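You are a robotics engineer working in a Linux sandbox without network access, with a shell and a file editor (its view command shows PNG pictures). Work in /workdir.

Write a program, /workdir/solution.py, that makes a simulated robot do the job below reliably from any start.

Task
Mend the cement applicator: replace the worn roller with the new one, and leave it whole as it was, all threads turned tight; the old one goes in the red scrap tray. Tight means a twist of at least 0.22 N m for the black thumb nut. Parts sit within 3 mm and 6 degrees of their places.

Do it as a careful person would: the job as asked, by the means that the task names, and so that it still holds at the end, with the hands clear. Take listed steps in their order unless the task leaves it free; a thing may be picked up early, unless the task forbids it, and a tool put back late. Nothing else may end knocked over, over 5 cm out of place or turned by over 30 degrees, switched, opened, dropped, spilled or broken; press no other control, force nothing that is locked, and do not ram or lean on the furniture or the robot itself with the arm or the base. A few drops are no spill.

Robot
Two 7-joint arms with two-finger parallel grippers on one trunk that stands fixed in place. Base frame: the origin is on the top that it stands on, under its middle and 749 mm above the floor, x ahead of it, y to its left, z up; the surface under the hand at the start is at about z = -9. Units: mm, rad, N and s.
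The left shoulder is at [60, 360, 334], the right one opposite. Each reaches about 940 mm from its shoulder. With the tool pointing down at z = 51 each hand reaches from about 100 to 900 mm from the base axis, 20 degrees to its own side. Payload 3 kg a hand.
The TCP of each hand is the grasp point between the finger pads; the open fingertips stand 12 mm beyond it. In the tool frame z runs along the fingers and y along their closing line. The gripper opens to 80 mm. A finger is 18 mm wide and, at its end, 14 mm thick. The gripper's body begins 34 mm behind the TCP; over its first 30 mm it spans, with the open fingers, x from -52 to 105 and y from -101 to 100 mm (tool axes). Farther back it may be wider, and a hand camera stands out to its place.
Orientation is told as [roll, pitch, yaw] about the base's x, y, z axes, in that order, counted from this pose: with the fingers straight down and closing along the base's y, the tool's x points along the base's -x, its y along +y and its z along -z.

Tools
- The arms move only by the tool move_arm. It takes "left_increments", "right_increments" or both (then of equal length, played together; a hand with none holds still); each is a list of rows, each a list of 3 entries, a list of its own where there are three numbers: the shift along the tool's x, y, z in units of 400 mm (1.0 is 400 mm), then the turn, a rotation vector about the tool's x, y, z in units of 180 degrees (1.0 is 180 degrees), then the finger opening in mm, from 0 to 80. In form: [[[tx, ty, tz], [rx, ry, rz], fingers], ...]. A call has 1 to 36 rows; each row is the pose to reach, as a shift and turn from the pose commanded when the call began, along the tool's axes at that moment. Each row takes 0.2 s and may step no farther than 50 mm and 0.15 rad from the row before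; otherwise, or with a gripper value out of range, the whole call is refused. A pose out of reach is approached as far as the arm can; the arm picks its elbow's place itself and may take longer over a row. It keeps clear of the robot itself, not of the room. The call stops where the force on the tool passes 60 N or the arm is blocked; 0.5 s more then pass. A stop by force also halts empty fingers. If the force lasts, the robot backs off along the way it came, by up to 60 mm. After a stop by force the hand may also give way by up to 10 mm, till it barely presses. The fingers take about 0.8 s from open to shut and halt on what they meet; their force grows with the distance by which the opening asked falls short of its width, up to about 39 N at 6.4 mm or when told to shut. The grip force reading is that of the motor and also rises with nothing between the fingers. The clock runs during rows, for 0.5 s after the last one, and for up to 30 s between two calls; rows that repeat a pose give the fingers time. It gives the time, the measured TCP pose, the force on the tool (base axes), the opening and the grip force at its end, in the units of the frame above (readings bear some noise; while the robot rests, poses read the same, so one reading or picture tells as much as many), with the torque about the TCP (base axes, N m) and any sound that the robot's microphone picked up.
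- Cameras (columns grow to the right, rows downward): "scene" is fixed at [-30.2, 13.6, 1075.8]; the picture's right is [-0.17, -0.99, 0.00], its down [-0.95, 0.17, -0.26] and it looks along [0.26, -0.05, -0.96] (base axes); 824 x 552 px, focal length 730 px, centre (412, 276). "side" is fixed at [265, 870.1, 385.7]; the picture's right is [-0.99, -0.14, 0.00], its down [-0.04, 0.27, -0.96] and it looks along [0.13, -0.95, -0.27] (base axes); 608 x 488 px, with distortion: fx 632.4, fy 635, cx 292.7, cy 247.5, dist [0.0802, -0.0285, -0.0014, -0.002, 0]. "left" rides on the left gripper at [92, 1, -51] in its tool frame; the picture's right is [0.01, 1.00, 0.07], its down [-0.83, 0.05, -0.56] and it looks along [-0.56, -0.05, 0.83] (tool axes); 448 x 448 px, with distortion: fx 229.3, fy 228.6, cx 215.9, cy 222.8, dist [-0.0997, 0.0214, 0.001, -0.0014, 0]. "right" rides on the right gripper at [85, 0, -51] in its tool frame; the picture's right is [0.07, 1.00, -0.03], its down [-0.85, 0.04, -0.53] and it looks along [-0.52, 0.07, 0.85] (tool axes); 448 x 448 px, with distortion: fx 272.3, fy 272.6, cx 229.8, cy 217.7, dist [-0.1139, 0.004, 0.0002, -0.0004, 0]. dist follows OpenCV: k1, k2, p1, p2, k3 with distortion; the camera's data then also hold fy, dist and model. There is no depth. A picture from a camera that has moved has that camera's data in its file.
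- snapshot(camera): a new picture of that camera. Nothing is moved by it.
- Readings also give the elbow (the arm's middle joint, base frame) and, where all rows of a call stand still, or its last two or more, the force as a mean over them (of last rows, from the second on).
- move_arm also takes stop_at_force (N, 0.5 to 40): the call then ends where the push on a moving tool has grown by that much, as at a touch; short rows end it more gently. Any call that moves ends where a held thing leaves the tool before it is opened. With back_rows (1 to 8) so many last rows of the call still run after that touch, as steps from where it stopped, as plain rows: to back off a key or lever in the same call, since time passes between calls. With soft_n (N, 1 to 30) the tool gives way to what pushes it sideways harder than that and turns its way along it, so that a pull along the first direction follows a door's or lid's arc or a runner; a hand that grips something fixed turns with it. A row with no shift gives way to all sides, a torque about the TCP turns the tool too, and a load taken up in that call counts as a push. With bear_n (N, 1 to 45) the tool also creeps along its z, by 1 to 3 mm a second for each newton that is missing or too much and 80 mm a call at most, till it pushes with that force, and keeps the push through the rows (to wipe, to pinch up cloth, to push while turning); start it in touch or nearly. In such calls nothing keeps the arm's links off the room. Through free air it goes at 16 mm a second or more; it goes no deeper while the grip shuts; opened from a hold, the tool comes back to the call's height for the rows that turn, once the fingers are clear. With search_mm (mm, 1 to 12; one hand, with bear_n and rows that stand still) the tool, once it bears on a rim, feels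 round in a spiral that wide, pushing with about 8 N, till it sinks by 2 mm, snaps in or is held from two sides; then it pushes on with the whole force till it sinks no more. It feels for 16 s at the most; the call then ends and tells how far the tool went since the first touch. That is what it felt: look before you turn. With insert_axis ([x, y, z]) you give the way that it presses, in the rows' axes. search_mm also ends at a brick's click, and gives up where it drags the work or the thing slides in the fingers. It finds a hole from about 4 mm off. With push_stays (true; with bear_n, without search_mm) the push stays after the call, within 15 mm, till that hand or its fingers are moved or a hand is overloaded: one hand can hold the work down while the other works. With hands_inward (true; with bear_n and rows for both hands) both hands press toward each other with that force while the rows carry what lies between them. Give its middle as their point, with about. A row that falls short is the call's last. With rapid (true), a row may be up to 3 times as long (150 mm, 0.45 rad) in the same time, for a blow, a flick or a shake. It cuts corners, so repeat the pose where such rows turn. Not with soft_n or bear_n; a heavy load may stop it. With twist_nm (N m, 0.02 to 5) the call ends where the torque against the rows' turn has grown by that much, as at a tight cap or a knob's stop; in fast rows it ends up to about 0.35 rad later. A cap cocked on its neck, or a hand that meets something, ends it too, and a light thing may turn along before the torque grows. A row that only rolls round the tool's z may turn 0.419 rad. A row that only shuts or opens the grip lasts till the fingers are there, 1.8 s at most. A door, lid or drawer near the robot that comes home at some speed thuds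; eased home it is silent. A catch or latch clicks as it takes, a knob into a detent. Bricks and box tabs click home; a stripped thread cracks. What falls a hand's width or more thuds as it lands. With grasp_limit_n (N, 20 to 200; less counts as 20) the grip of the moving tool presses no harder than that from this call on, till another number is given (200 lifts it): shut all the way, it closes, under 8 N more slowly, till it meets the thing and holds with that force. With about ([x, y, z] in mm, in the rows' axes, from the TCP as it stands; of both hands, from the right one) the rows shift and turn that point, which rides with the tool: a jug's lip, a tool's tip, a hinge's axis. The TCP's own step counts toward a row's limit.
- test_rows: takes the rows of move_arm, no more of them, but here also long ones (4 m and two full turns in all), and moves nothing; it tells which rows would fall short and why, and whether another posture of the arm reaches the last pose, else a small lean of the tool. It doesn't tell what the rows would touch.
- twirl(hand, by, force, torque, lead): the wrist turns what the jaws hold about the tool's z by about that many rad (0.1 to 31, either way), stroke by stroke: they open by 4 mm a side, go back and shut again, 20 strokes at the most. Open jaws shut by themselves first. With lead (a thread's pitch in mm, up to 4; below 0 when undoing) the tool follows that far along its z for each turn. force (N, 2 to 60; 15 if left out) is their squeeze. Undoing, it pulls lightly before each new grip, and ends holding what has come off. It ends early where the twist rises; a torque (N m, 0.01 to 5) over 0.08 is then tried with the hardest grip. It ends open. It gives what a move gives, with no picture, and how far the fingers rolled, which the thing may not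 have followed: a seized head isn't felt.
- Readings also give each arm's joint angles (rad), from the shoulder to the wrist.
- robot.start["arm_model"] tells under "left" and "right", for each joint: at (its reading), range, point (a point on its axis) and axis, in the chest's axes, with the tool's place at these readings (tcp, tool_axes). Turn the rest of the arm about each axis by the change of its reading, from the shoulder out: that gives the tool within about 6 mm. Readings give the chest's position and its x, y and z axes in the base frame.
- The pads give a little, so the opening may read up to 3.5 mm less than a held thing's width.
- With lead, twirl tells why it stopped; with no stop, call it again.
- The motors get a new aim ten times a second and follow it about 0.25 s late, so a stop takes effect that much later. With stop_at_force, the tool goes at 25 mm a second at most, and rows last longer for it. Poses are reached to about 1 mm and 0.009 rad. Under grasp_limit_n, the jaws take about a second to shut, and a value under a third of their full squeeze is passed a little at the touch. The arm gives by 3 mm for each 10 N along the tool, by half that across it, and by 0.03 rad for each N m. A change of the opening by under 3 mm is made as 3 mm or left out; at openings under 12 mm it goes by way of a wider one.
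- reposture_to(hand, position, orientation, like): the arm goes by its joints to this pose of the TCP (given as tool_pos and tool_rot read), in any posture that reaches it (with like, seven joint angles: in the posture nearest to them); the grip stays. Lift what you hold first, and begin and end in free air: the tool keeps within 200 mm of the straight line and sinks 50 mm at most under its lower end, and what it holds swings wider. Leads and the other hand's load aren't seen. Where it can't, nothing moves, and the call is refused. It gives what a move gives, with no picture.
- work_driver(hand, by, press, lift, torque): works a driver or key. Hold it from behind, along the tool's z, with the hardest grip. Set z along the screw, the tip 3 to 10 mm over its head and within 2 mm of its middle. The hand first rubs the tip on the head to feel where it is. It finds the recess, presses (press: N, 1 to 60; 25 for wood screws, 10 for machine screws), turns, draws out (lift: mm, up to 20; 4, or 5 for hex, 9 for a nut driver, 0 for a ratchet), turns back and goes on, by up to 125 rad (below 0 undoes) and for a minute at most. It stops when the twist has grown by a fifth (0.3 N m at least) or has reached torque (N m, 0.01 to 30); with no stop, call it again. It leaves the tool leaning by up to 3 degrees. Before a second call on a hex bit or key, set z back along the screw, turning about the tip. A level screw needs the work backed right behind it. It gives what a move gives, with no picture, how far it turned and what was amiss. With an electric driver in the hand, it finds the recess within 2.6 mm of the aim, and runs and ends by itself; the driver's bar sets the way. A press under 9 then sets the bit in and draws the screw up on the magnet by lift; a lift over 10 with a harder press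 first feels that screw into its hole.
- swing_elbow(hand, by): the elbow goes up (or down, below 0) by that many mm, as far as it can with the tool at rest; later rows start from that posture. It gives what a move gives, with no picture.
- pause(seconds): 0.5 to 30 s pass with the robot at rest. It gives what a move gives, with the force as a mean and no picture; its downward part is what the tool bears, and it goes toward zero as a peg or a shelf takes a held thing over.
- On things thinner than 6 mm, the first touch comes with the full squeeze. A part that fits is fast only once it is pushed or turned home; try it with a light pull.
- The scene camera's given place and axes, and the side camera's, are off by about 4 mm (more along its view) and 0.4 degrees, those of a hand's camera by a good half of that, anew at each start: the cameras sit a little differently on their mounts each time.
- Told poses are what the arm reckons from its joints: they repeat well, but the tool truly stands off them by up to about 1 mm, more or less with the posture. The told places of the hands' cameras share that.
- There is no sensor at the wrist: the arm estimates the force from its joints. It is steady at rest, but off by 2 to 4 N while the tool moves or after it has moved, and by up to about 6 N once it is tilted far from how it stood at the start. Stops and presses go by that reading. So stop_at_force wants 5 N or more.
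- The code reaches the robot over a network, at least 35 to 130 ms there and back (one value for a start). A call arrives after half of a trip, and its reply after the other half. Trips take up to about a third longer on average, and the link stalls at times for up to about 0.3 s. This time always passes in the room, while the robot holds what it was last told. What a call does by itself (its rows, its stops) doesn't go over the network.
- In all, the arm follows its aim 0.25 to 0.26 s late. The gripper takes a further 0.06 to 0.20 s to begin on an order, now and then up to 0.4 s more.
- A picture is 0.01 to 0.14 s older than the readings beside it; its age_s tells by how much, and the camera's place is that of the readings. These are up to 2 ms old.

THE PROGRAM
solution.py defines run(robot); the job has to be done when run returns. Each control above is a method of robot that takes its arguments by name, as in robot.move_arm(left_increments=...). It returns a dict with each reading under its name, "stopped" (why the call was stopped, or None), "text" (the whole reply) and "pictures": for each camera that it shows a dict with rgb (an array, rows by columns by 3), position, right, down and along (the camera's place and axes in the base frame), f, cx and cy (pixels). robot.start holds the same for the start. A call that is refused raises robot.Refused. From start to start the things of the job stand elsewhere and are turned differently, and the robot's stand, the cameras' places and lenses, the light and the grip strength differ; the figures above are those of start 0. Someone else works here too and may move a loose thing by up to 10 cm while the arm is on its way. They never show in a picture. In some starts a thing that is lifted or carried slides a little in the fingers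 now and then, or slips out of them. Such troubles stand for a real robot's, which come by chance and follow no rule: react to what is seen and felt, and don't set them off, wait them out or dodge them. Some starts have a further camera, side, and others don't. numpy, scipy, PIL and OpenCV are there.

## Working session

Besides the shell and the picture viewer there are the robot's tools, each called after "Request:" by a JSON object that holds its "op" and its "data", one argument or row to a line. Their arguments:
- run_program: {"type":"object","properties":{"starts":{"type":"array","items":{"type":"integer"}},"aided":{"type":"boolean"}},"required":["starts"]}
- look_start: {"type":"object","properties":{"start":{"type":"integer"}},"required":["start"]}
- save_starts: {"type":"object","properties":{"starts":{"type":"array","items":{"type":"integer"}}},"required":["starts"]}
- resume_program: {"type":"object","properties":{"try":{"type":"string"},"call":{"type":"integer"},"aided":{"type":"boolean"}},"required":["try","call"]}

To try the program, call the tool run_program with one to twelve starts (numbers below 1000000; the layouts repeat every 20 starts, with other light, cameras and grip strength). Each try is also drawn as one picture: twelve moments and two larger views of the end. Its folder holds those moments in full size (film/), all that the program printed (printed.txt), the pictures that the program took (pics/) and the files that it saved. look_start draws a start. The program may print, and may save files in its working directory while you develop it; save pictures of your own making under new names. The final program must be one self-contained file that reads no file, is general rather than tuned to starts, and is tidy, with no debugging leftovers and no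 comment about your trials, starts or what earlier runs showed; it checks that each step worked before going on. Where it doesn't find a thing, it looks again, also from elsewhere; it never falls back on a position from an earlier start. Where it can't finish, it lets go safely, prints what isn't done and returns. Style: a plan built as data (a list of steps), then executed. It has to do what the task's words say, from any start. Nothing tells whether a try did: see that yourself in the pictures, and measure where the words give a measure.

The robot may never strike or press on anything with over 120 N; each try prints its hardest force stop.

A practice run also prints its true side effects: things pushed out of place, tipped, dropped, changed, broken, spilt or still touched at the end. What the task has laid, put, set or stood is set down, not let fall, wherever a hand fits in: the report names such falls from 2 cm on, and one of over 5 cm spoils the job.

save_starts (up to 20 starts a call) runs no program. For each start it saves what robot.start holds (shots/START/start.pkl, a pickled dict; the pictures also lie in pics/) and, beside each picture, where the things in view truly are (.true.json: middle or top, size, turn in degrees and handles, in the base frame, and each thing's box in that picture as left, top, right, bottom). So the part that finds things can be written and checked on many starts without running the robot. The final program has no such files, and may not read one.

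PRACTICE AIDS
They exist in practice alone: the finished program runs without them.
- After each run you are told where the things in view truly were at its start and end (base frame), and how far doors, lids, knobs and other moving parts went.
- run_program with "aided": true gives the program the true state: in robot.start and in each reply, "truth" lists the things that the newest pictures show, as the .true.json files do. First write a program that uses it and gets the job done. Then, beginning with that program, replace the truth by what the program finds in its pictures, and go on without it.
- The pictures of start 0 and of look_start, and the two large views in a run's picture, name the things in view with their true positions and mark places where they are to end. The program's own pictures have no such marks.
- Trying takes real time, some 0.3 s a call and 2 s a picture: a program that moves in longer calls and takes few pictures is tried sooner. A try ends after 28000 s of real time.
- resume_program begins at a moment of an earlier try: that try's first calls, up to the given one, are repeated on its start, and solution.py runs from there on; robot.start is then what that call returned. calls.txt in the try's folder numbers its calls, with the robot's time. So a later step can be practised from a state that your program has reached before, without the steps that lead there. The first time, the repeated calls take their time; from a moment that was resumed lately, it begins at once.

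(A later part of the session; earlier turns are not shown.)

```bash
cd /workdir && cat src/c_vision.py
```

```text
# ---------------------------------------------------------------- pictures

def grid(x0, x1, y0, y1, pitch, height=0.0):
    x, y = np.mgrid[x0:x1 + 1e-6:pitch, y0:y1 + 1e-6:pitch]
    return np.c_[x.ravel(), y.ravel(), np.full(x.size, height)]


CELL = 2.5
MAP = grid(-50, 800, -700, 700, CELL).reshape(round(850 / CELL) + 1, -1, 3)


class View:
    """One picture with its camera.  `screens` are the bodies known to stand in the view."""

    def __init__(self, picture, eye=np.eye(4), screens=(), tint=None):
        axes = np.array([picture[key] for key in ("right", "down", "along")], float).T
        self.told = shift(*picture["position"])
        self.told[:3, :3] = Rotation.from_matrix(axes).as_matrix()
        self.pose = self.told @ eye
        self.focal = np.array([picture["f"], picture.get("fy", picture["f"])])
        self.centre = np.array([picture["cx"], picture["cy"]]) - 0.5
        self.lens = np.array(picture.get("dist", np.zeros(5)), float)
        self.rgb = cv2.GaussianBlur(np.asarray(picture["rgb"], np.float32), (0, 0), 0.7)
        self.size = np.array(self.rgb.shape[1::-1])
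        self.screens = list(screens)
        self.masks = {}
        self.tint = self.bench_colour() if tint is None else tint

    def project(self, points):
        """Pixels of the points, and which of them lie in the picture."""
        local = (np.asarray(points, float) - self.pose[:3, 3]) @ self.pose[:3, :3]
        flat = local[:, :2] / np.maximum(local[:, 2:], 1.0)
        x, y = flat.T
        r2 = np.minimum(x * x + y * y, 2.6)
        k1, k2, p1, p2, k3 = self.lens
        bent = flat * (1 + r2 * (k1 + r2 * (k2 + r2 * k3)))[:, None]
        bent += (r2 < 2.6)[:, None] * np.c_[2 * p1 * x * y + p2 * (r2 + 2 * x * x),
                                            p1 * (r2 + 2 * y * y) + 2 * p2 * x * y]
        pixels = bent * self.focal + self.centre
        inside = np.all((pixels > 2) & (pixels < self.size - 3), axis=1)
        return pixels, inside & (local[:, 2] > 10) & (r2 < 2.6)

    def on_plane(self, pixels, height):
        """Where the pixels' rays meet the level plane at `height`."""
        bent = (np.asarray(pixels, float).reshape(-1, 1, 2) - self.centre) / self.focal
        flat = cv2.undistortPoints(bent, np.eye(3), self.lens).reshape(-1, 2)
        rays = np.c_[flat, np.ones(len(flat))] @ self.pose[:3, :3].T
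        return self.pose[:3, 3] + rays * (height - self.pose[2, 3]) / np.minimum(rays[:, 2:], -0.02)

    def hidden(self, points, bodies=()):
        hidden = np.zeros(len(points), bool)
        for shape, pose in [*self.screens, *bodies]:
            local = apply(inverse(pose), np.vstack([points, self.pose[:3, 3]]))
            for prism in shape:
                hidden |= prism.hides(local[:-1], local[-1])
        return hidden

    def sample(self, image, points, bodies=()):
        """The image's values at the points, and which of the points are in plain sight."""
        values, inside = self.values_at(image, points)
        return values, inside & ~self.hidden(points, bodies)

    def values_at(self, image, points):
        pixels, inside = self.project(points)
        columns, rows = np.clip(np.rint(pixels), 0, self.size - 1).astype(int).T
        return image[rows, columns], inside

    def silhouette(self, bodies, margin):
        """The pixels that the bodies cover, with a margin of so many more."""
        image = np.zeros(self.rgb.shape[:2], np.uint8)
        for shape, pose in bodies:
            for pixels, inside in (self.project(apply(pose, prism.points)) for prism in shape):
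                if inside.sum() > 2:
                    cv2.fillConvexPoly(image, cv2.convexHull(np.int32(pixels[inside])), 1)
        return cv2.dilate(image, np.ones((2 * margin + 1, 2 * margin + 1))) > 0

    def changed_since(self, earlier):
        """The pixels that differ from a view taken earlier from much the same place."""
        pixels = np.indices(self.rgb.shape[:2])[::-1].reshape(2, -1).T
        then = earlier.project(self.on_plane(pixels, 20))[0].reshape(*self.rgb.shape[:2], 2)
        old = np.log(cv2.remap(earlier.rgb, then.astype(np.float32), None, cv2.INTER_LINEAR,
                               borderMode=cv2.BORDER_REPLICATE) + 12)
        new = np.log(self.rgb + 12)
        new -= np.median(new - old, axis=(0, 1))
        near = np.ones((3, 3))
        changed = np.maximum(new - cv2.dilate(old, near), cv2.erode(old, near) - new).max(axis=2)
        return cv2.dilate(cv2.medianBlur(changed, 3), near) > 0.17

    def bench_colour(self):
        colours, seen = self.sample(self.rgb, grid(100, 500, -500, 500, 10))
        return np.median(colours[seen], axis=0)

    def mask(self, colour):
        if colour not in self.masks:
            self.masks[colour] = self.pixels_in(colour)
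        return self.masks[colour]

    def pixels_in(self, colour):
        """The pixels of a colour, judged against the bench's own; "bench" is the bare bench."""
        rgb = self.rgb / self.tint + 0.02
        warm, yellow = np.log(rgb[..., 0] / rgb[..., 1]), np.log(rgb[..., 1] / rgb[..., 2])
        light = rgb.mean(axis=2)
        if colour == "orange":
            return (yellow > 0.18) & (warm + yellow > 0.33) & (yellow > 0.5 * warm)
        if colour == "red":
            return (warm > 0.3) & (yellow < 0.45 * warm) | (warm > 0.85)
        if colour == "blue":
            return (warm < -0.25) & (yellow < -0.2)
        if colour == "black":
            around = cv2.morphologyEx(np.minimum(light, 1.0), cv2.MORPH_CLOSE, np.ones((71, 71)))
            return (light < 0.8 * around) & (np.abs(warm - 0.04) < 0.11) & (yellow < 0.07)
        smooth = cv2.GaussianBlur(np.log(rgb), (0, 0), 1.0)
        rough = cv2.morphologyEx(smooth, cv2.MORPH_GRADIENT, np.ones((3, 3))).max(axis=2)
        return (np.hypot(warm, yellow) < 0.14) & (rough < 0.09) & (np.abs(light - 1) < 0.5)

    def from_above(self, image, height):
        """An image laid out over MAP, as if all that it shows lay at `height`."""
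        values, seen = self.sample(image, MAP.reshape(-1, 3) + [0, 0, height])
        return (values * seen).reshape(MAP.shape[:2]).astype(np.float32)

    def find_edges(self, pixels, normals, reach):
        """How far along each normal the nearest clear edge lies, and whether there is one."""
        steps = np.arange(-reach - 1.5, reach + 1.6, 0.5)
        tangents = normals[:, ::-1] * [1, -1]
        across = pixels[:, None] + steps[None, :, None] * normals[:, None]
        profile = np.mean([cv2.remap(self.rgb, (across + k * tangents[:, None]).astype(np.float32),
                                     None, cv2.INTER_LINEAR, borderMode=cv2.BORDER_REPLICATE)
                           for k in (-1.2, 0, 1.2)], axis=0)
        slope = np.linalg.norm(profile[:, 2:] - profile[:, :-2], axis=2)
        before, here, after = slope[:, :-2], slope[:, 1:-1], slope[:, 2:]
        contrast = here / (profile[:, 2:-2].mean(axis=2) + 60)
        offsets = steps[2:-2] + 0.25 * (after - before) / np.maximum(2 * here - before - after, 1e-3)
        peaks = (here >= before) & (here > after) & (contrast > 0.04)
        merit = peaks * np.minimum(contrast, 0.25) * np.exp(-(steps[2:-2] / reach) ** 2)
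        best = np.arange(len(pixels)), merit.argmax(axis=1)
        return offsets[best], merit[best] > 0


def match_edges(view, bodies, others, reach):
    """Pair the visible edge points of the bodies with edges in the picture."""
    owners, points, world, ahead = [], [], [], []
    for number, (shape, pose) in enumerate(bodies):
        for prism in shape:
            local, tangents = prism.edges_seen_from(apply(inverse(pose), view.pose[:3, 3]))
            owners += [number] * len(local)
            points.append(local)
            world.append(apply(pose, local))
            ahead.append(apply(pose, local + 0.2 * tangents))
    owners, points, world = np.array(owners, int), np.vstack(points), np.vstack(world)
    pixels, seen = view.project(world)
    seen &= ~view.hidden(world, [*bodies, *others])
    along = (view.project(np.vstack(ahead))[0] - pixels)[seen]
    normals = along[:, ::-1] * [1, -1] / (np.linalg.norm(along, axis=1, keepdims=True) + 1e-9)
    if not seen.any():
        return owners[seen], points[seen], normals, np.zeros(0), 0
    offsets, found = view.find_edges(pixels[seen], normals, reach)
    levels = np.sum(pixels[seen] * normals, axis=1) + offsets
    return owners[seen][found], points[seen][found], normals[found], levels[found], seen.sum()


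def fit_edges(views, model, spread, others=(), reaches=(7, 5, 3.5, 2.5, 1.5), start=None):
    """Fit `model`, which turns numbers near zero (give or take `spread`) into bodies and may
    also move the cameras.  Gives the numbers and the share of model edges found in place."""
    spread = np.asarray(spread, float)
    values = np.zeros(len(spread)) if start is None else np.asarray(start, float) / spread

    def misses(values):
        poses = np.array([pose for _, pose in model(values * spread)])
        result = []
        for view, (owners, points, normals, levels, _) in zip(views, matches):
            world = np.einsum("nij,nj->ni", poses[owners, :3, :3], points) + poses[owners, :3, 3]
            result.append(np.sum(view.project(world)[0] * normals, axis=1) - levels)
        return np.concatenate(result)

    for reach in reaches:
        bodies = model(values * spread)
        matches = [match_edges(view, bodies, others, reach) for view in views]
        miss = misses(values)
        slopes = np.array([misses(values + step) - miss
                           for step in 1e-3 * np.eye(len(values))]) / 1e-3
        for _ in range(5):
            weighted = slopes / (1 + (miss / (0.3 * reach)) ** 2)
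            step = -np.linalg.solve(weighted @ slopes.T + np.eye(len(values)),
                                    weighted @ miss + values)
            values, miss = values + step, miss + step @ slopes
    expected = sum(match[4] for match in matches)
    return values * spread, np.sum(np.abs(misses(values)) < 1.0) / max(expected, 40)


def outline_from_above(bodies, cells):
    """The bodies' shadow on a square of map cells round the origin."""
    image = np.zeros((2 * cells + 1, 2 * cells + 1), np.uint8)
    for shape, pose in bodies:
        for prism in shape:
            corners = (apply(pose, prism.corners)[:, 1::-1] / CELL + cells) * 16
            cv2.fillConvexPoly(image, cv2.convexHull(corners.astype(np.int32)), 1, shift=4)
    return image


def likeness(layout, bodies, cells):
    """For each map cell, how much better the bodies' shadow is filled than its surroundings."""
    inside = outline_from_above(bodies, cells)
    ring = cv2.dilate(inside, np.ones((9, 9))) - cv2.dilate(inside, np.ones((3, 3)))
    return cv2.filter2D(layout, -1, inside / inside.sum() - ring / ring.sum(),
                        borderType=cv2.BORDER_CONSTANT)


def peaks_of(scores, least):
    """(score, layer, place) of the best spots in a stack of maps, the best first."""
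    best = scores.max(axis=0)
    cells = np.argwhere((best == ndimage.maximum_filter(best, 11)) & (best > least))
    peaks = []
    for row, column in sorted(cells.tolist(), key=lambda cell: -best[tuple(cell)]):
        if all(length(MAP[row, column] - place) > 15 for _, _, place in peaks):
            peaks.append((best[row, column], scores[:, row, column].argmax(), MAP[row, column]))
    return peaks


def block(corner, cells, pitch):
    return np.indices(cells).reshape(3, -1).T * pitch + corner


def agreement(clues, points, bodies):
    """From 0 to 1, how well the (view, mask) clues agree that each point is filled."""
    hits = np.array([np.logical_and(*view.values_at(mask, points)) for view, mask in clues])
    some = hits.any(axis=0)
    seen = np.array([view.sample(mask, points[some], bodies)[1] for view, mask in clues])
    ayes, noes = np.sum(seen & hits[:, some], axis=0), np.sum(seen & ~hits[:, some], axis=0)
    filled = np.zeros(len(points), np.float32)
    filled[some] = ayes / (ayes + 4 * noes + 1)
    return filled


class Clutter:
    """The room round a point that the views cannot show to be empty or a known body."""

    PITCH, CELLS = 6.0, (52, 52, 24)

    def __init__(self, views, bodies, middle, floor):
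        self.corner = np.array([middle[0] - 156, middle[1] - 156, floor + 4])
        points = block(self.corner, self.CELLS, self.PITCH)
        shown, empty = np.zeros((2, len(points)), bool)
        for view in views:
            plain = view.mask("bench") | view.silhouette(bodies, 4)
            values, seen = view.sample(plain, points, bodies)
            shown |= seen
            empty |= seen & values
        self.filled = np.pad((shown & ~empty).reshape(self.CELLS), 1)

    def count(self, points):
        cells = np.rint((points - self.corner) / self.PITCH).astype(int) + 1
        return int(self.filled[tuple(np.clip(cells, 0, np.add(self.CELLS, 1)).T)].sum())
```

```bash
cd /workdir && cat src/c_w_parts.py
```

```text
# ---------------------------------------------------------------- parts

NUT_GRIP = 6.5          # height of the grasp point over a nut's middle
NUT_TRAVEL = 8.5        # how far a nut on its stud's tip is over its seat


class Part:
    """A part: its looks, the hand that suits it, its seat in the applicator, and where it is."""

    def __init__(self, name, shape, colour, hand, seat):
        self.name, self.shape, self.colour, self.hand, self.seat = name, shape, colour, hand, seat
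        self.coloured = shape[:1] if shape is ROLLER else shape
        self.pose = None        # where it last lay, in the base frame, with the applicator's scale
        self.in_hand = None     # in the tool's frame, while it is held
        self.state = "lost"     # "lost", "loose", "held", "seated" or "threaded"
        self.last_hand = hand   # the hand that last set out for it
        self.bad_grasps = []

    def corners(self, pose):
        return apply(pose, np.vstack([prism.corners for prism in self.shape]))

    def width(self, in_hand):
        return np.ptp(self.corners(in_hand)[:, 1])

    def resting(self, attitude, point):
        """The pose in that attitude with the middle over the point and the lowest corner at it."""
        attitude = shift(*-place_of(attitude)) @ attitude
        return shift(*point) @ shift(z=-self.corners(attitude)[:, 2].min()) @ attitude


def make_parts():
    axle = shift(z=AXLE_Z) @ turn(z=math.pi / 2)
    parts = [Part("worn roller", ROLLER, "orange", "right", axle),
             Part("new roller", ROLLER, "blue", "left", axle)]
    for name, side in SIDE.items():
        y = side * BEARING_Y
        parts.append(Part(f"{name} cap", CAP, "orange", name, shift(0, y, CAP_TOP - 6.7)))
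        parts.append(Part(f"{name} nut", NUT, "black", name, shift(STUD_X, y, CAP_TOP + 9.6)))
    return {part.name: part for part in parts}


def rigid(pose):
    return pose @ resize(1 / length(pose[:3, 0]))


def moved(pose, six):
    """The pose shifted, and turned about its own origin, along the axes it is given in."""
    return shift(*place_of(pose)) @ nudge(six) @ shift(*-place_of(pose)) @ pose


def level(part, pose, up=(0, 0, 1)):
    """Of the poses in which the part looks the same, that with its z most nearly `up`."""
    _, y, z = np.asarray(up) @ pose[:3, :3]
    if part.shape is ROLLER:
        return pose @ turn(x=math.atan2(-y, z))
    return pose @ turn(x=math.pi) if part.shape is CAP and z < 0 else pose


def apart(part, first, second):
    """Distance and angle between two poses of a part, leaving out turns that do not show."""
    cosines = np.sum(rigid(first)[:3, :3] * rigid(second)[:3, :3], axis=0)
    cosine = (cosines[2] if part.shape is NUT else
              abs(cosines[0]) if part.shape is ROLLER else np.abs(cosines).min())
    return length(place_of(first) - place_of(second)), math.acos(np.clip(cosine, -1, 1))


def tilt_of(part, pose):
    """How far the part is from lying the way it does on the applicator."""
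    return math.acos(np.clip(rigid(level(part, pose))[2, 2], -1, 1))


def is_held_flatwise(part, in_hand):
    """Whether the part is a cap that the fingers hold by its top and bottom."""
    return part.shape is CAP and abs(in_hand[1, 2]) > abs(in_hand[1, 1])


def as_gripped(part, in_hand):
    """The part's pose in the hand once the closing fingers have centred and squared it."""
    axes = rigid(in_hand)[:3, :3]
    x, y, z = axes[1]
    across = ((x, y, 0) if part.shape is NUT else (0, y, z) if part.shape is ROLLER else
              (0, y, 0) if abs(y) > abs(z) else (0, 0, z))
    return moved(in_hand, [0, -in_hand[1, 3], 0, *np.cross(axes @ across, (0, 1, 0))])


FREE = (8, 8, 8, 0.2, 0.2, 0.2)
LYING = (4, 4, 0.05, 0.001, 0.001, 0.1)
GRIPPED = (3, 1, 3, 0.002, 0.1, 0.01)
ON_STUD = (0.1, 0.1, 4, 0.001, 0.001, 0.001)


def fit_part(views, part, guess, spread, others, axes=np.eye(4)):
    """The part's pose near the guess, and a mark from 0 to 1 for how well it shows there.
    `spread` tells how far it may be shifted and turned along `axes`."""
    def posed(six):
        return axes @ moved(inverse(axes) @ guess, six)

    six, support = fit_edges(views, lambda six: [(part.shape, posed(six))], spread, others)
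    pose = posed(six)
    inner = apply(pose, part.shape[0].points[::7] * [0.8, 0.7, 0.7])
    shown = np.concatenate([values[seen] for values, seen in
                            (view.sample(view.mask(part.colour), inner, others) for view in views)])
    return pose, support * min(1.0, 2.0 * shown.sum() / max(len(shown), 1))


def attitudes_of(part):
    """A choice of the ways in which the part may lie, lean or stand."""
    if part.shape is NUT:
        return [np.eye(4), turn(y=math.pi)] + [turn(z=k * math.pi / 4) @ turn(y=tilt)
                                               for tilt in (0.9, 1.57, 2.2) for k in range(8)]
    pitches, rolls = (((0, 0.2, 0.45), (0,)) if part.shape is ROLLER else
                      ((0, 0.35, 0.7, 1.1, 1.57), (0, 0.8, 1.57, -0.8)))
    return [turn(z=k * math.pi / 12) @ turn(y=pitch) @ turn(x=roll) for pitch in pitches
            for roll in rolls for k in range(12 if pitch in (0, 1.57) else 24)]


def likely_places(clues, part, frame, others):
    """The points over the bench where the clues show something, the likeliest first."""
    cells = 121, 209, 19
    points = block([-20, -624, frame[2, 3] + 4], cells, 6.0)
    filled = ndimage.gaussian_filter(agreement(clues, points, others).reshape(cells),
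                                     3.0 if part.shape is ROLLER else 1.5, mode="constant")
    peaks = np.flatnonzero((filled == ndimage.maximum_filter(filled, (11, 11, 37))) & (filled > 0.05))
    return sorted(points[peaks], key=lambda point: length(point - place_of(frame)) / 300
                  - math.log(filled[tuple(np.rint((point - points[0]) / 6).astype(int))]))


def rough_poses(clues, part, point, frame, others):
    """The poses near the point in which the part best fills what the clues show."""
    size, reach, cells = resize(length(frame[:3, 0])), length(part.shape[0].corners[0]), 64
    pitch = (1.6 * reach + 25) / (cells / 2)
    points = block(point - pitch * cells / 2, [cells] * 3, pitch)
    filled = agreement(clues, points, others) * (points[:, 2] > frame[2, 3])
    filled = filled.reshape([cells] * 3)
    gaps = np.min([prism.gap_to(points - point) for prism in part.coloured], axis=0)
    inside, shell = (np.random.default_rng(0).permutation(points[chosen] - point)[:120]
                     for chosen in (gaps < -1, np.abs(gaps - 2 * pitch) < pitch))
    thick = ndimage.gaussian_filter(filled, 1.5).ravel()
    thick *= np.linalg.norm(points - point, axis=1) < 0.6 * reach + 20
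    middles = points[np.argsort(-thick)[:1500:3]]
    found = []
    for attitude in attitudes_of(part):
        def share(probes):
            there = (middles[:, None] + apply(attitude @ size, probes) - points[0]) / pitch
            return filled[tuple(np.clip(np.rint(there).astype(int), 0, cells - 1).T)].mean(axis=0)

        scores = share(inside) - share(shell)
        found.append((scores.max(), shift(*middles[scores.argmax()]) @ attitude @ size))
    return [pose for _, pose in sorted(found, key=lambda entry: -entry[0])[:26]]


def overlap(clues, part, pose):
    """From 0 to 1, how well the part's outline matches the patches of the clues."""
    body, shares = [(part.coloured, pose)], []
    for view, mask in clues:
        outline = view.silhouette(body, 0)
        patch = mask & view.silhouette(body, 10)
        shares.append(np.sum(outline & patch) / max(np.sum(outline | patch), 1))
    return np.mean(shares)


def come_to_rest(part, pose, floor):
    """The pose made to lie or stand quite square on the bench, if it nearly does; else None."""
    upright = rigid(level(part, pose))[:3, :3]
    axis = upright[:, np.abs(upright[2]).argmax()]
    squared = moved(pose, [0, 0, 0, *np.cross(axis, [0, 0, np.sign(axis[2])])])
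    rested = part.resting(squared, (*pose[:2, 3], floor))
    return rested if abs(axis[2]) > 0.98 and abs(rested[2, 3] - pose[2, 3]) < 4 else None


def fit_fallen(clues, part, guesses, floor, others):
    """(pose, mark) of a part that may lie any way up or lean on something, the likeliest first."""
    def best_of(guesses, spread=FREE, bonus=0.0):
        for guess in guesses:
            pose, mark = fit_part([view for view, _ in clues], part, guess, spread, others)
            fits.append((mark + overlap(clues, part, pose) + bonus, pose, mark))
        fits.sort(key=lambda fit: -fit[0])
        return [pose for _, pose, _ in fits[:4]]

    fits = []
    best = best_of(guesses)
    for jump in (9, 5):
        guesses = [shift(*way) @ pose for pose in best[::3] for way in jump * np.r_[np.eye(3), -np.eye(3)]]
        if part.shape is NUT:
            guesses += [pose @ shift(z=7) @ turn(x=math.pi) for pose in best]
        best = best_of(guesses + best)
    rested = [come_to_rest(part, pose, floor) for pose in best]
    best_of([pose for pose in rested if pose is not None], LYING, 0.07)
    return [(pose, mark) for _, pose, mark in fits]


def applicator_sightings(view, parts):
    """Rough frames of whatever looks like the assembled applicator, the likeliest first."""
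    fitted = [part for part in parts.values() if part.name != "new roller"]
    layouts = {"orange": view.from_above(view.mask("orange"), 65),
               "black": view.from_above(view.mask("black"), 88)}
    turns = [turn(z=yaw) @ resize(scale)
             for yaw in np.arange(-0.7, 0.71, 0.05) for scale in (0.94, 1.0, 1.06)]
    scores = np.array([
        sum(likeness(layout, [(part.shape[:1], frame @ part.seat) for part in fitted
                              if part.colour == colour], 48) for colour, layout in layouts.items())
        for frame in turns])
    found = []
    for score, layer, (x, y, _) in peaks_of(scores, 0.5)[:4]:
        guess = shift(x, y, -4) @ turns[layer]

        def frame_of(values):
            return guess @ shift(*values[:3]) @ turn(z=values[3]) @ resize(1 + values[4])

        values, support = fit_edges(
            [view], lambda values: [(FRAME[:1], frame_of(values))]
            + [(part.shape, frame_of(values) @ part.seat) for part in fitted],
            (6, 6, 0.5, 0.05, 0.04), [(FRAME[1:], guess)])
        found.append((score * support, frame_of(values)))
    return sorted(found, key=lambda sighting: -sighting[0])


def fit_applicator(views, parts, guess, eye_spread):
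    """Fit the assembled applicator and the camera's seat on the hand to the views.
    Gives the frame, the camera's correction, the parts' poses and the edges' support."""
    def solution(values):
        frame = guess @ shift(*values[6:9]) @ turn(z=values[9]) @ resize(1 + values[10])
        play = {"left nut": shift(z=values[11]), "right nut": shift(z=values[12]),
                "worn roller": shift(values[13], values[14]),
                "left cap": np.eye(4), "right cap": np.eye(4)}
        return frame, nudge(values[:6]), {name: frame @ parts[name].seat @ play[name]
                                          for name in play}

    def model(values):
        _, eye, poses = solution(values)
        for view in views:
            view.pose = view.told @ eye
        return [(parts[name].shape[:1], pose) for name, pose in poses.items()]

    spread = [eye_spread] * 3 + [eye_spread / 600] * 3 + [5, 5, 5, 0.03, 0.03, 1, 1, 1, 0.5]
    values, support = fit_edges(views, model, spread, [(FRAME[1:3], guess)],
                                reaches=(12, 10, 8, 6, 5, 4, 3, 2.5, 2, 1.5, 1.5))
    return *solution(values), support


def tray_in(view, floor):
    """The tray's frame (x along it, at the rim) and its half sizes, or None if it is not seen."""
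    rim = floor + TRAY_RIM
    layout = cv2.morphologyEx(view.from_above(view.mask("red"), rim).astype(np.uint8),
                              cv2.MORPH_OPEN, np.ones((3, 3)))
    labels, count = ndimage.label(layout)
    if not count:
        return None
    cells = MAP[labels == 1 + np.bincount(labels.ravel())[1:].argmax()]
    (x, y), sizes, degrees = cv2.minAreaRect(cells[:, :2].astype(np.float32))
    if min(sizes) < 60:
        return None
    yaw = math.radians(degrees + (90 if sizes[1] > sizes[0] else 0))
    return shift(x, y, rim) @ turn(z=yaw), np.array([max(sizes), min(sizes)]) / 2


def leaflet_in(views, frame):
    """The pose of the leaflet's foot, a long bright edge beyond the applicator, and its support."""
    layout = np.zeros(MAP.shape[:2], np.float32)
    for view in views:
        light = view.from_above(view.rgb.mean(axis=2), frame[2, 3])
        rise = np.roll(light, -2, axis=0) / (np.roll(light, 2, axis=0) + 1)
        layout[(rise > 1.13) & (rise < 1.9) & (MAP[..., 0] > frame[0, 3] + 40)] = 1
    yaws = np.arange(-0.6, 0.61, 0.02)
    lines = [outline_from_above([([box(0, 1, -210, 210, 0, 1)], turn(z=yaw))], 90) for yaw in yaws]
    peaks = peaks_of(np.array([cv2.filter2D(layout, -1, line / line.sum()) for line in lines]), 0.3)
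    best = None, 0.0
    for (_, layer, (x, y, _)), along in itertools.product(peaks[:4], range(-60, 61, 20)):
        def pose_of(values):
            return (shift(x, y, frame[2, 3]) @ turn(z=yaws[layer] + values[2])
                    @ shift(values[0], along + values[1]) @ resize(1 + values[3]))

        values, support = fit_edges(views, lambda values: [(SHEET, pose_of(values))],
                                    (5, 20, 0.02, 0.06), reaches=(14, 10, 7, 4, 2.5, 1.5))
        if support > best[1]:
            best = pose_of(values), support
    return best


PITCHES = (-0.37, 0.9)  # how far the hand can lean at the bench, towards its camera and away
LEANS = (0, 0.15, -0.15, 0.3, -0.3, 0.42, -0.42)


def unrest(part, pose):
    """How far the part is from lying right, if it is let go in this pose."""
    tilt = tilt_of(part, pose)
    return 6 * tilt if tilt < 0.45 else 5 + abs(tilt - 1.3) if tilt < 1.92 else 12 - tilt


def ways_to_lay(part, in_hand):
    """(unrest, lean of the tool) for the ways to set down a part that is held like this."""
    if is_held_flatwise(part, in_hand):
        return [(awkward, turn(x=roll) @ lean) for roll in (0.5, -0.5)
                for awkward, lean in ways_to_lay(part, in_hand @ turn(x=math.pi / 2))]
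    x, _, z = level(part, DOWN @ in_hand)[:3, 2]
    leans = [turn(y=pitch) @ DOWN for pitch in (np.clip(-math.atan2(x, z), *PITCHES), 0, *PITCHES)]
    ways = [(unrest(part, lean @ in_hand), lean) for lean in leans]
    return [way for way in ways if way[0] < min(other[0] for other in ways) + 0.3]


def cap_grasps(part, base, scale):
    """Across its width, best at an end; or across its thickness, to lay it down anew."""
    end = 19 * scale + 10.5
    across_width = [(base @ turn(x=side), 6.7 * scale + 1.5, place)
                    for side in (0, math.pi) for place in ((0, end), (1, -end), (2, 0))]
    across_thickness = [(base @ turn(x=side * math.pi / 2), 11.85 * scale + 4, place)
                        for side in (1, -1) for place in ((4, 0), (5, 25), (5, -25))]
    for (face, high, (awkward, along)), yaw, pitch, roll in itertools.product(
            across_width + across_thickness, (0, math.pi), (*LEANS, 0.8, -0.8, 1.2, -1.2),
            (0, 0.25, -0.25, 0.5, -0.5)):
        yield (awkward + 2 * abs(pitch) + 3 * abs(roll), face @ turn(z=yaw) @ shift(along)
               @ turn(x=roll) @ turn(y=pitch) @ shift(z=high + 2 * bool(pitch or roll)) @ DOWN)


def nut_grasps(part, base, scale):
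    """Across its head, best over the middle."""
    x, y, z = apply(part.pose, [0, 0, 3.5])
    z = max(z + NUT_GRIP - 3.5 * scale, part.corners(part.pose)[:, 2].min() + 15.5)
    slant = math.atan2(base[1, 2], base[0, 2])
    for k, pitch, (aside, higher) in itertools.product(
            range(12), (0, 0.2, -0.2, 0.45, 0.7, *PITCHES), ((0, 0), (0, 5), (6, 3), (-6, 3))):
        tool = tool_pose((x, y, z + abs(pitch)), slant + k * math.pi / 6, pitch)
        askew = abs(tool[:3, 1] @ base[:3, 2])
        if askew < 0.55:
            yield 8 * askew + 0.3 * (abs(aside) + higher), tool @ shift(aside, 0, -higher)


def grasps_of(part):
    """(awkwardness, tool pose) for the ways to take the part where it is."""
    base, scale = rigid(level(part, part.pose)), length(part.pose[:3, 0])
    if part.shape is ROLLER:
        for yaw, along, roll, pitch, high in itertools.product(
                (0, math.pi), (0, 15, -15, 30, -30, 44, -44), LEANS, LEANS, (4, 8)):
            yield (abs(along) / 60 + 2 * abs(roll) + 3 * abs(pitch) + (high - 4) / 12,
                   base @ turn(z=yaw) @ shift(along * scale) @ turn(x=roll) @ turn(y=pitch)
                   @ shift(z=high) @ DOWN)
        return
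    for awkward, tool in (cap_grasps if part.shape is CAP else nut_grasps)(part, base, scale):
        if tool[2, 2] < -0.55:
            ways = ways_to_lay(part, as_gripped(part, inverse(tool) @ part.pose))
            yield awkward + min(way[0] for way in ways) + 2 * math.acos(min(-tool[2, 2], 1)), tool


def turns_alike(part):
    """The turns about the upright after which the part sits just as well."""
    count = 12 if part.shape is NUT else 2
    return [turn(z=2 * math.pi * k / count) for k in range(count)]
```

```bash
cd /workdir && sed -n 1,330p src/e_job.py
```

```text
# ---------------------------------------------------------------- the job

OVERVIEWS = ((440, 380), (430, 130), (400, -60))    # for the left hand; mirrored for the right
CLOSE_VIEWS = (                                     # x, y, z, yaw and pitch over the applicator
    (20, 0, 215, 0, 0.5), (15, -74, 135, 0, 0), (15, 74, 135, 0, 0), (0, 0, 190, -0.8, 0),
    (0, -10, 200, -1.57, 0.4), (0, 60, 140, -1.57, 0), (0, 0, 185, -2.4, 0), (0, 50, 150, -3.1, 0))
SEEN = 0.5              # least mark at which a part counts as seen where it is expected
FOUND = 0.7             # and anywhere else
HOME = 1.3              # how far over its seat a part may seem to be and still count as on it
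TWISTS = (0.42,) * 6 + (0.33,) * 3      # N m asked of a nut; less at last, for pads that slip


class Repair:
    """What is known of the bench, and the steps that the plan is made of."""

    def __init__(self, robot):
        self.robot = robot
        self.arms = {name: Arm(robot, name) for name in HANDS}
        self.parts = make_parts()
        self.frame = None
        self.tray = None
        self.furniture = {}

    @property
    def scale(self):
        return length(self.frame[:3, 0])

    @property
    def floor(self):
        return self.frame[2, 3]

    def other(self, arm):
        return next(other for other in self.arms.values() if other is not arm)

    def use(self, hand):
        """The arm, with the other one out of its way."""
        arm = self.arms[hand]
        self.other(arm).park()
        return arm

    def neighbours(self, part):
        return [(other.shape, other.pose) for other in self.parts.values()
                if other is not part and other.state not in ("lost", "held")]

    def bodies_round(self, part):
        return [(FRAME, self.frame), *self.neighbours(part), *self.furniture.values()]

    def screens_round(self, part):
        return [body for body in self.bodies_round(part) if body[0] is not LEAFLET]

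    # ------------------------------------------------------------ looking

    def overview(self, arm, x, y):
        return arm.look_from(tool_pose((x, y * arm.side, 400), 0, 0.55))

    def views_over(self, arm, point):
        """Three views from above, from either side of the point and from beyond it."""
        reach, bearing = arm.polar(tool_pose(point, 0))[:2]
        views = []
        for farther, sideways in ((20, -75), (110, 0), (20, 75)):
            out = np.clip(reach + farther, 310 + farther / 2, 720)
            views.append(arm.look_from(
                arm.from_polar([out, bearing + sideways / out, 220, 0, 0, 0.5, 0])))
        return views

    def views_beside(self, arm, point):
        """Three close, slanting views from round the point."""
        reach, bearing, height = arm.polar(tool_pose(point, 0))[:3]
        return [arm.look_from(arm.from_polar([max(reach, 290), bearing, height + 100, wrist, 0, 0, 0]))
                for wrist in (1.2, -0.5, -2.2)]

    def is_possible(self, part, pose):
        """Whether the part could lie there: not in another's place, the frame or the bench."""
        half = 90 if part.shape is ROLLER else 0
        spine = apply(pose, grid(-half, half, 0, 0, 5)) + [0, 0, 10]
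        return (gap_between(spine, [(FRAME, self.frame)]) > -2
                and part.corners(pose)[:, 2].min() > self.floor - 5
                and all(length(place_of(pose - body)) > 12 for _, body in self.neighbours(part)))

    def clue(self, view, part, earlier=None):
        """The view with the pixels that may show the part, going by colour and by change."""
        alike = [(other.shape, other.pose) for other in self.parts.values()
                 if other is not part and other.colour == part.colour and other.state != "lost"]
        mask = view.mask(part.colour)
        if earlier:
            mask = mask & (view.changed_since(earlier) & ~view.silhouette(alike, 2)
                           | view.silhouette([(part.shape, part.pose)], 2))
        return view, cv2.morphologyEx(np.uint8(mask), cv2.MORPH_CLOSE, np.ones((7, 7))) > 0

    def examine(self, arm, part, point, clues, least):
        """Look closely for the part near the point, any way up.  Gives the views if it is there."""
        over, others = self.views_over(arm, point), self.screens_round(part)
        views = over if part.shape is ROLLER else over[1:2] + self.views_beside(arm, point)
        close = [self.clue(view, part) for view in views]
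        guesses = rough_poses(clues + close, part, point, self.frame, others)
        guesses += [pose for pose in (part.pose, self.frame @ part.seat)
                    if pose is not None and length(place_of(pose) - point) < 40]
        for pose, mark in fit_fallen(close, part, guesses, self.floor, others):
            if mark > least and self.is_possible(part, pose):
                part.pose, part.state = level(part, pose), "loose"
                return over
        return None

    def search(self, part):
        """Look all over the bench, first where it has changed.  Gives views of the part."""
        arms = sorted(self.arms.values(), key=lambda arm: arm.name != part.last_hand)
        for by_change, arm in itertools.product((True, False), arms):
            if by_change and not arm.overviews:
                continue
            wide = [self.overview(self.use(arm.name), x, y) for x, y in OVERVIEWS]
            clues = [self.clue(view, part, arm.overviews[k] if by_change else None)
                     for k, view in enumerate(wide)]
            for point in likely_places(clues, part, self.frame, self.bodies_round(part))[:3]:
                views = self.examine(arm, part, point, clues, SEEN if by_change else FOUND)
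                if views:
                    return views + wide
        raise Trouble(f"the {part.name} is nowhere to be seen")

    def locate(self, part):
        """Find a loose part: where it was last, else anywhere on the bench.  Gives views of it."""
        if part.state == "loose":
            arm = self.use("left" if part.pose[1, 3] > 0 else "right")
            views = self.views_over(arm, place_of(part.pose))
            pose, mark = fit_part(views, part, part.pose, LYING, self.screens_round(part))
            if mark > (SEEN if part.shape is ROLLER else FOUND):
                part.pose = pose
                return views
        part.state = "lost"
        return self.search(part)

    def confirm(self, arm, part, within, least=SEEN):
        """Measure the part again from where the hand is; it has to be where it was."""
        pose, mark = fit_part([arm.look()], part, part.pose, LYING, self.screens_round(part))
        if mark < least or apart(part, pose, part.pose)[0] > within:
            part.state = "lost" if part.state == "loose" else part.state
            raise Trouble(f"the {part.name} is not where it was")
        part.pose = pose

    def measure_in_hand(self, arm):
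        """Find how the held part sits in the fingers now."""
        part, view, tool = arm.holding, arm.look(), arm.pose
        slides = itertools.product((0, 5, -5, 10, -10), (0, 5, -5), (0, 0.2, -0.2, 0.45, -0.45))
        best, best_mark = None, 0.0
        for x, z, pitch in sorted(slides, key=lambda slide: length(np.multiply(slide, (1, 1, 25)))):
            guess = tool @ shift(x, 0, z) @ turn(y=pitch) @ part.in_hand
            pose, mark = fit_part([view], part, guess, GRIPPED, (), tool)
            if mark > best_mark + 0.03:
                best, best_mark = pose, mark
            if best_mark > 0.76:
                break
        if best_mark < 0.45:
            arm.follow([arm.aim])
            raise Trouble(f"the {part.name} cannot be made out in the fingers")
        part.in_hand = inverse(tool) @ best

    def find_tray(self, arm):
        for x, y in OVERVIEWS[1::-1] if arm.name == "right" else ((400, -200), (400, -60)):
            rough = tray_in(self.overview(arm, x, y), self.floor)
            if rough:
                self.tray = tray_in(self.overview(arm, rough[0][0, 3] + 90,
                                                  rough[0][1, 3] * arm.side), self.floor)
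                if self.tray:
                    self.furniture["tray"] = tray_walls(self.tray[1]), self.tray[0]
                    return
        raise Trouble("the scrap tray is nowhere to be seen")

    def tray_is_below(self, arm):
        """Whether the tray's rim shows beside the held roller just where it was measured."""
        view, (frame, halves) = arm.look(), self.tray
        held = [(ROLLER, arm.pose @ arm.holding.in_hand @ resize(1.1))]
        points = grid(-150, 150, -100, 100, 3)
        beyond = (np.abs(points[:, :2]) - halves).max(axis=1)
        red, seen = view.sample(view.mask("red"), apply(frame, points), held)
        inside, outside = (red[seen & (np.abs(beyond - band) < 6)] for band in (-12, 14))
        return inside.sum() > 0.7 * len(inside) and outside.sum() < 0.1 * len(outside)

    def choose_spots(self, arm, part):
        """Find the arm some bare places for the part, near its seat and with room all round."""
        arm.overviews = [self.overview(arm, x, y) for x, y in OVERVIEWS]
        part.last_hand = arm.name
        bare = np.maximum(*(view.from_above(view.mask("bench"), self.floor)
                            for view in arm.overviews[:2]))
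        bare = cv2.morphologyEx(bare, cv2.MORPH_CLOSE, np.ones((3, 3)))
        for shape, pose in arm.obstacles:
            cells = apply(inverse(pose), MAP.reshape(-1, 3) + [0, 0, self.floor + 5])
            bare *= shape[0].gap_to(cells).reshape(bare.shape) > (30 if shape is LEAFLET else 0)
        room = ndimage.distance_transform_edt(bare) * CELL
        x, y = MAP[..., 0], MAP[..., 1]
        reach = np.linalg.norm(MAP[..., :2] - arm.shoulder, axis=2)
        cost = (np.linalg.norm(MAP - place_of(self.frame @ part.seat), axis=2)
                + 10 * np.maximum((115 if part.shape is ROLLER else 70) - room, 0)
                + 2 * np.maximum(100 - room, 0) + 3 * np.maximum(np.abs(y) - 400, 0)
                + 1e4 * ((reach < 320) | (reach > 600) | (x > 560) | (x < 160) | (np.abs(y) > 490)))
        arm.spots = [place + [0, 0, self.floor]
                     for _, _, place in peaks_of(-cost[None], -cost.min() - 450)[:4]]

    # ------------------------------------------------------------ handling

    def best_pose(self, part, choices, hands, clutter=None):
        """The least awkward (arm, tool pose) of the choices that is clear and in reach."""
        firm = self.screens_round(part) + [(STUDS, self.frame)]
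        leaflet = [body for body in self.bodies_round(part) if body[0] is LEAFLET]
        ranked = []
        for awkward, tool in choices:
            in_hand = part.in_hand if part.state == "held" else inverse(tool) @ part.pose
            points = apply(tool, gripper_skin(round(part.width(in_hand)) + 13))
            gap = min(gap_between(points, firm), points[:, 2].min() - self.floor)
            to_leaflet = gap_between(points, leaflet)
            if gap < -3 or to_leaflet < -8:
                continue
            awkward += (0.15 * max(0.0, 4 - gap) + 5 * max(0.0, -gap) + 0.1 * max(0.0, 25 - to_leaflet)
                        + max(0.0, -to_leaflet) + (0.04 * clutter.count(points) if clutter else 0))
            awkward += sum(2 * math.exp(-length(place_of(miss)) / 15 - length(rotation_of(miss)))
                           for miss in (inverse(bad) @ tool for bad in part.bad_grasps))
            for rank, arm in enumerate(self.arms[hand] for hand in hands):
                strain = arm.strain(tool)
                if strain < math.inf:
                    ranked.append((awkward + strain + 0.6 * rank, arm.name, tool))
        for _, hand, tool in sorted(ranked, key=lambda choice: choice[0])[:120]:
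            arm = self.use(hand)
            hover = shift(z=70) @ tool if arm.holding else tool @ shift(z=-70)
            if arm.reaches(hover, tool) or arm.untwist() and arm.reaches(hover, tool):
                return arm, tool
        raise Trouble(f"no pose of the hand for the {part.name} is clear and in reach")

    def pick(self, part, hand):
        """Take the part, by preference with that hand, and lift it clear."""
        if part.state == "seated":
            clutter, hands = None, (hand,)
            part.pose = self.arms[hand].frame @ part.seat
        else:
            views = self.locate(part)
            clutter = Clutter(views, self.screens_round(part) + [(part.shape, part.pose)],
                              place_of(part.pose), self.floor)
            hands = sorted(HANDS, key=lambda name: name != hand)
        arm, tool = self.best_pose(part, grasps_of(part), hands, clutter)
        self.choose_spots(arm, part)
        in_hand = inverse(tool) @ part.pose
        width = part.width(as_gripped(part, in_hand))
        arm.opening = part.width(in_hand) + 13
        arm.travel(tool @ shift(z=-70))
        before = part.pose
        self.confirm(arm, part, 6)
        tool = (shift(*place_of(part.pose - before)) @ tool if part.shape is NUT
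                else part.pose @ inverse(in_hand))
        arm.settle(tool @ shift(z=-45))
        if arm.feel(tool, 2.0):
            arm.settle(tool)
        elif length(place_of(arm.pose - tool)) > 5:
            part.bad_grasps.append(tool)
            raise Trouble(f"the hand met something on its way to the {part.name}")
        self.confirm(arm, part, 4, least=0.3)
        arm.set_jaws(0)
        if abs(arm.width - width) > 4:
            arm.set_jaws(max(width, arm.width) + 13)
            part.bad_grasps.append(tool)
            raise Trouble(f"the fingers did not close on the {part.name}")
        self.take_up(arm, part)
        return arm

    def take_up(self, arm, part):
        """Lift the gripped part: a loose roller the way that the hand came, all else straight up."""
        backwards = part.shape is ROLLER and part.state == "loose"
        lifted = arm.aim @ shift(z=-40) if backwards else shift(z=35) @ arm.aim
        start, arm.holding, arm.opening, part.state = arm.aim, part, 0.0, "held"
        part.in_hand = as_gripped(part, level(part, inverse(arm.pose) @ part.pose, up=(0, 0, -1)))
        if not arm.feel(lifted, 25, force=35):
            arm.feel(start, 1, pace=1.5)
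            arm.let_go(13)
            part.state = "threaded" if part.shape is NUT else "lost"
            raise Trouble(f"the {part.name} does not come up")
        self.measure_in_hand(arm)

    def fetch(self, part):
        """Take the part so that it can be fitted, laying it down to turn it where need be."""
        for _ in range(6):
            arm = self.pick(part, part.hand)
            lean, offset = tilt_of(part, DOWN @ part.in_hand), abs(part.in_hand[0, 3])
            if (lean < 0.07 and offset < 1.5 if part.shape is NUT else
                    lean < 0.35 and offset > 20 if part.shape is CAP else lean < 0.5):
                return arm
            self.set_down(arm)
        raise Trouble(f"the {part.name} will not sit right in the fingers")

    def bring_over(self, arm, goals, clearance, clutter=None):
        """Carry the held part over the handiest of the (awkwardness, pose) goals.  Gives it."""
        part = arm.holding
        choices = [(awkward, goal @ inverse(part.in_hand)) for awkward, goal in goals]
        _, tool = self.best_pose(part, choices, (arm.name,), clutter)
        goal = tool @ part.in_hand
        arm.travel(shift(z=clearance + 15) @ tool)
        for _ in range(5):
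            self.measure_in_hand(arm)
            hover = shift(z=clearance) @ goal @ inverse(part.in_hand)
            if length(rotation_of(inverse(tool) @ hover)) > 0.2:
                break
            if length(place_of(hover) - place_of(arm.aim)) < 1.0:
                return goal
            arm.settle(hover)
        raise Trouble(f"the {part.name} has shifted in the fingers")

    def lower(self, arm, goal):
        """Let the held part down until it bears; gives how far it then is over the goal."""
        tool = goal @ inverse(arm.holding.in_hand)
        arm.feel(shift(z=-5) @ tool, 5 + HOME, pace=1.5)
        return arm.pose[2, 3] - tool[2, 3]

    def release(self, arm):
        """Open the fingers and draw them away; a cap on its side is tipped over as they go."""
        part = arm.holding
        part.pose, part.state = arm.pose @ part.in_hand, "loose"
        if is_held_flatwise(part, part.in_hand):
            arm.let_go(5)
            leaning = -arm.aim[2, 1] * arm.aim[:3, 1] * [1, 1, 0]
            arm.glide(arm.line(arm.aim, shift(*leaning * 24 / length(leaning)) @ arm.aim, 3))
        arm.let_go(12)
        arm.glide(arm.line(arm.aim, arm.aim @ shift(z=-65), 10))

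    def set_down(self, arm):
        """Lay the held part on the arm's next spot, as nearly the right way up as the hand can."""
        part, spot = arm.holding, arm.spots[0]
        arm.spots = arm.spots[1:] + [spot]
        clutter = Clutter(arm.overviews, self.screens_round(part), spot, self.floor)
        goals = [(awkward, part.resting(turn(z=k * math.pi / 6) @ lean @ part.in_hand, spot))
                 for awkward, lean in ways_to_lay(part, part.in_hand) for k in range(12)]
        goals = [(awkward + 0.04 * clutter.count(part.corners(goal)), goal) for awkward, goal in goals
                 if gap_between(part.corners(goal), self.bodies_round(part)) > 10]
        goal = self.bring_over(arm, goals, 20, clutter)
        if self.lower(arm, goal) > 5:
            arm.rise(40)
```

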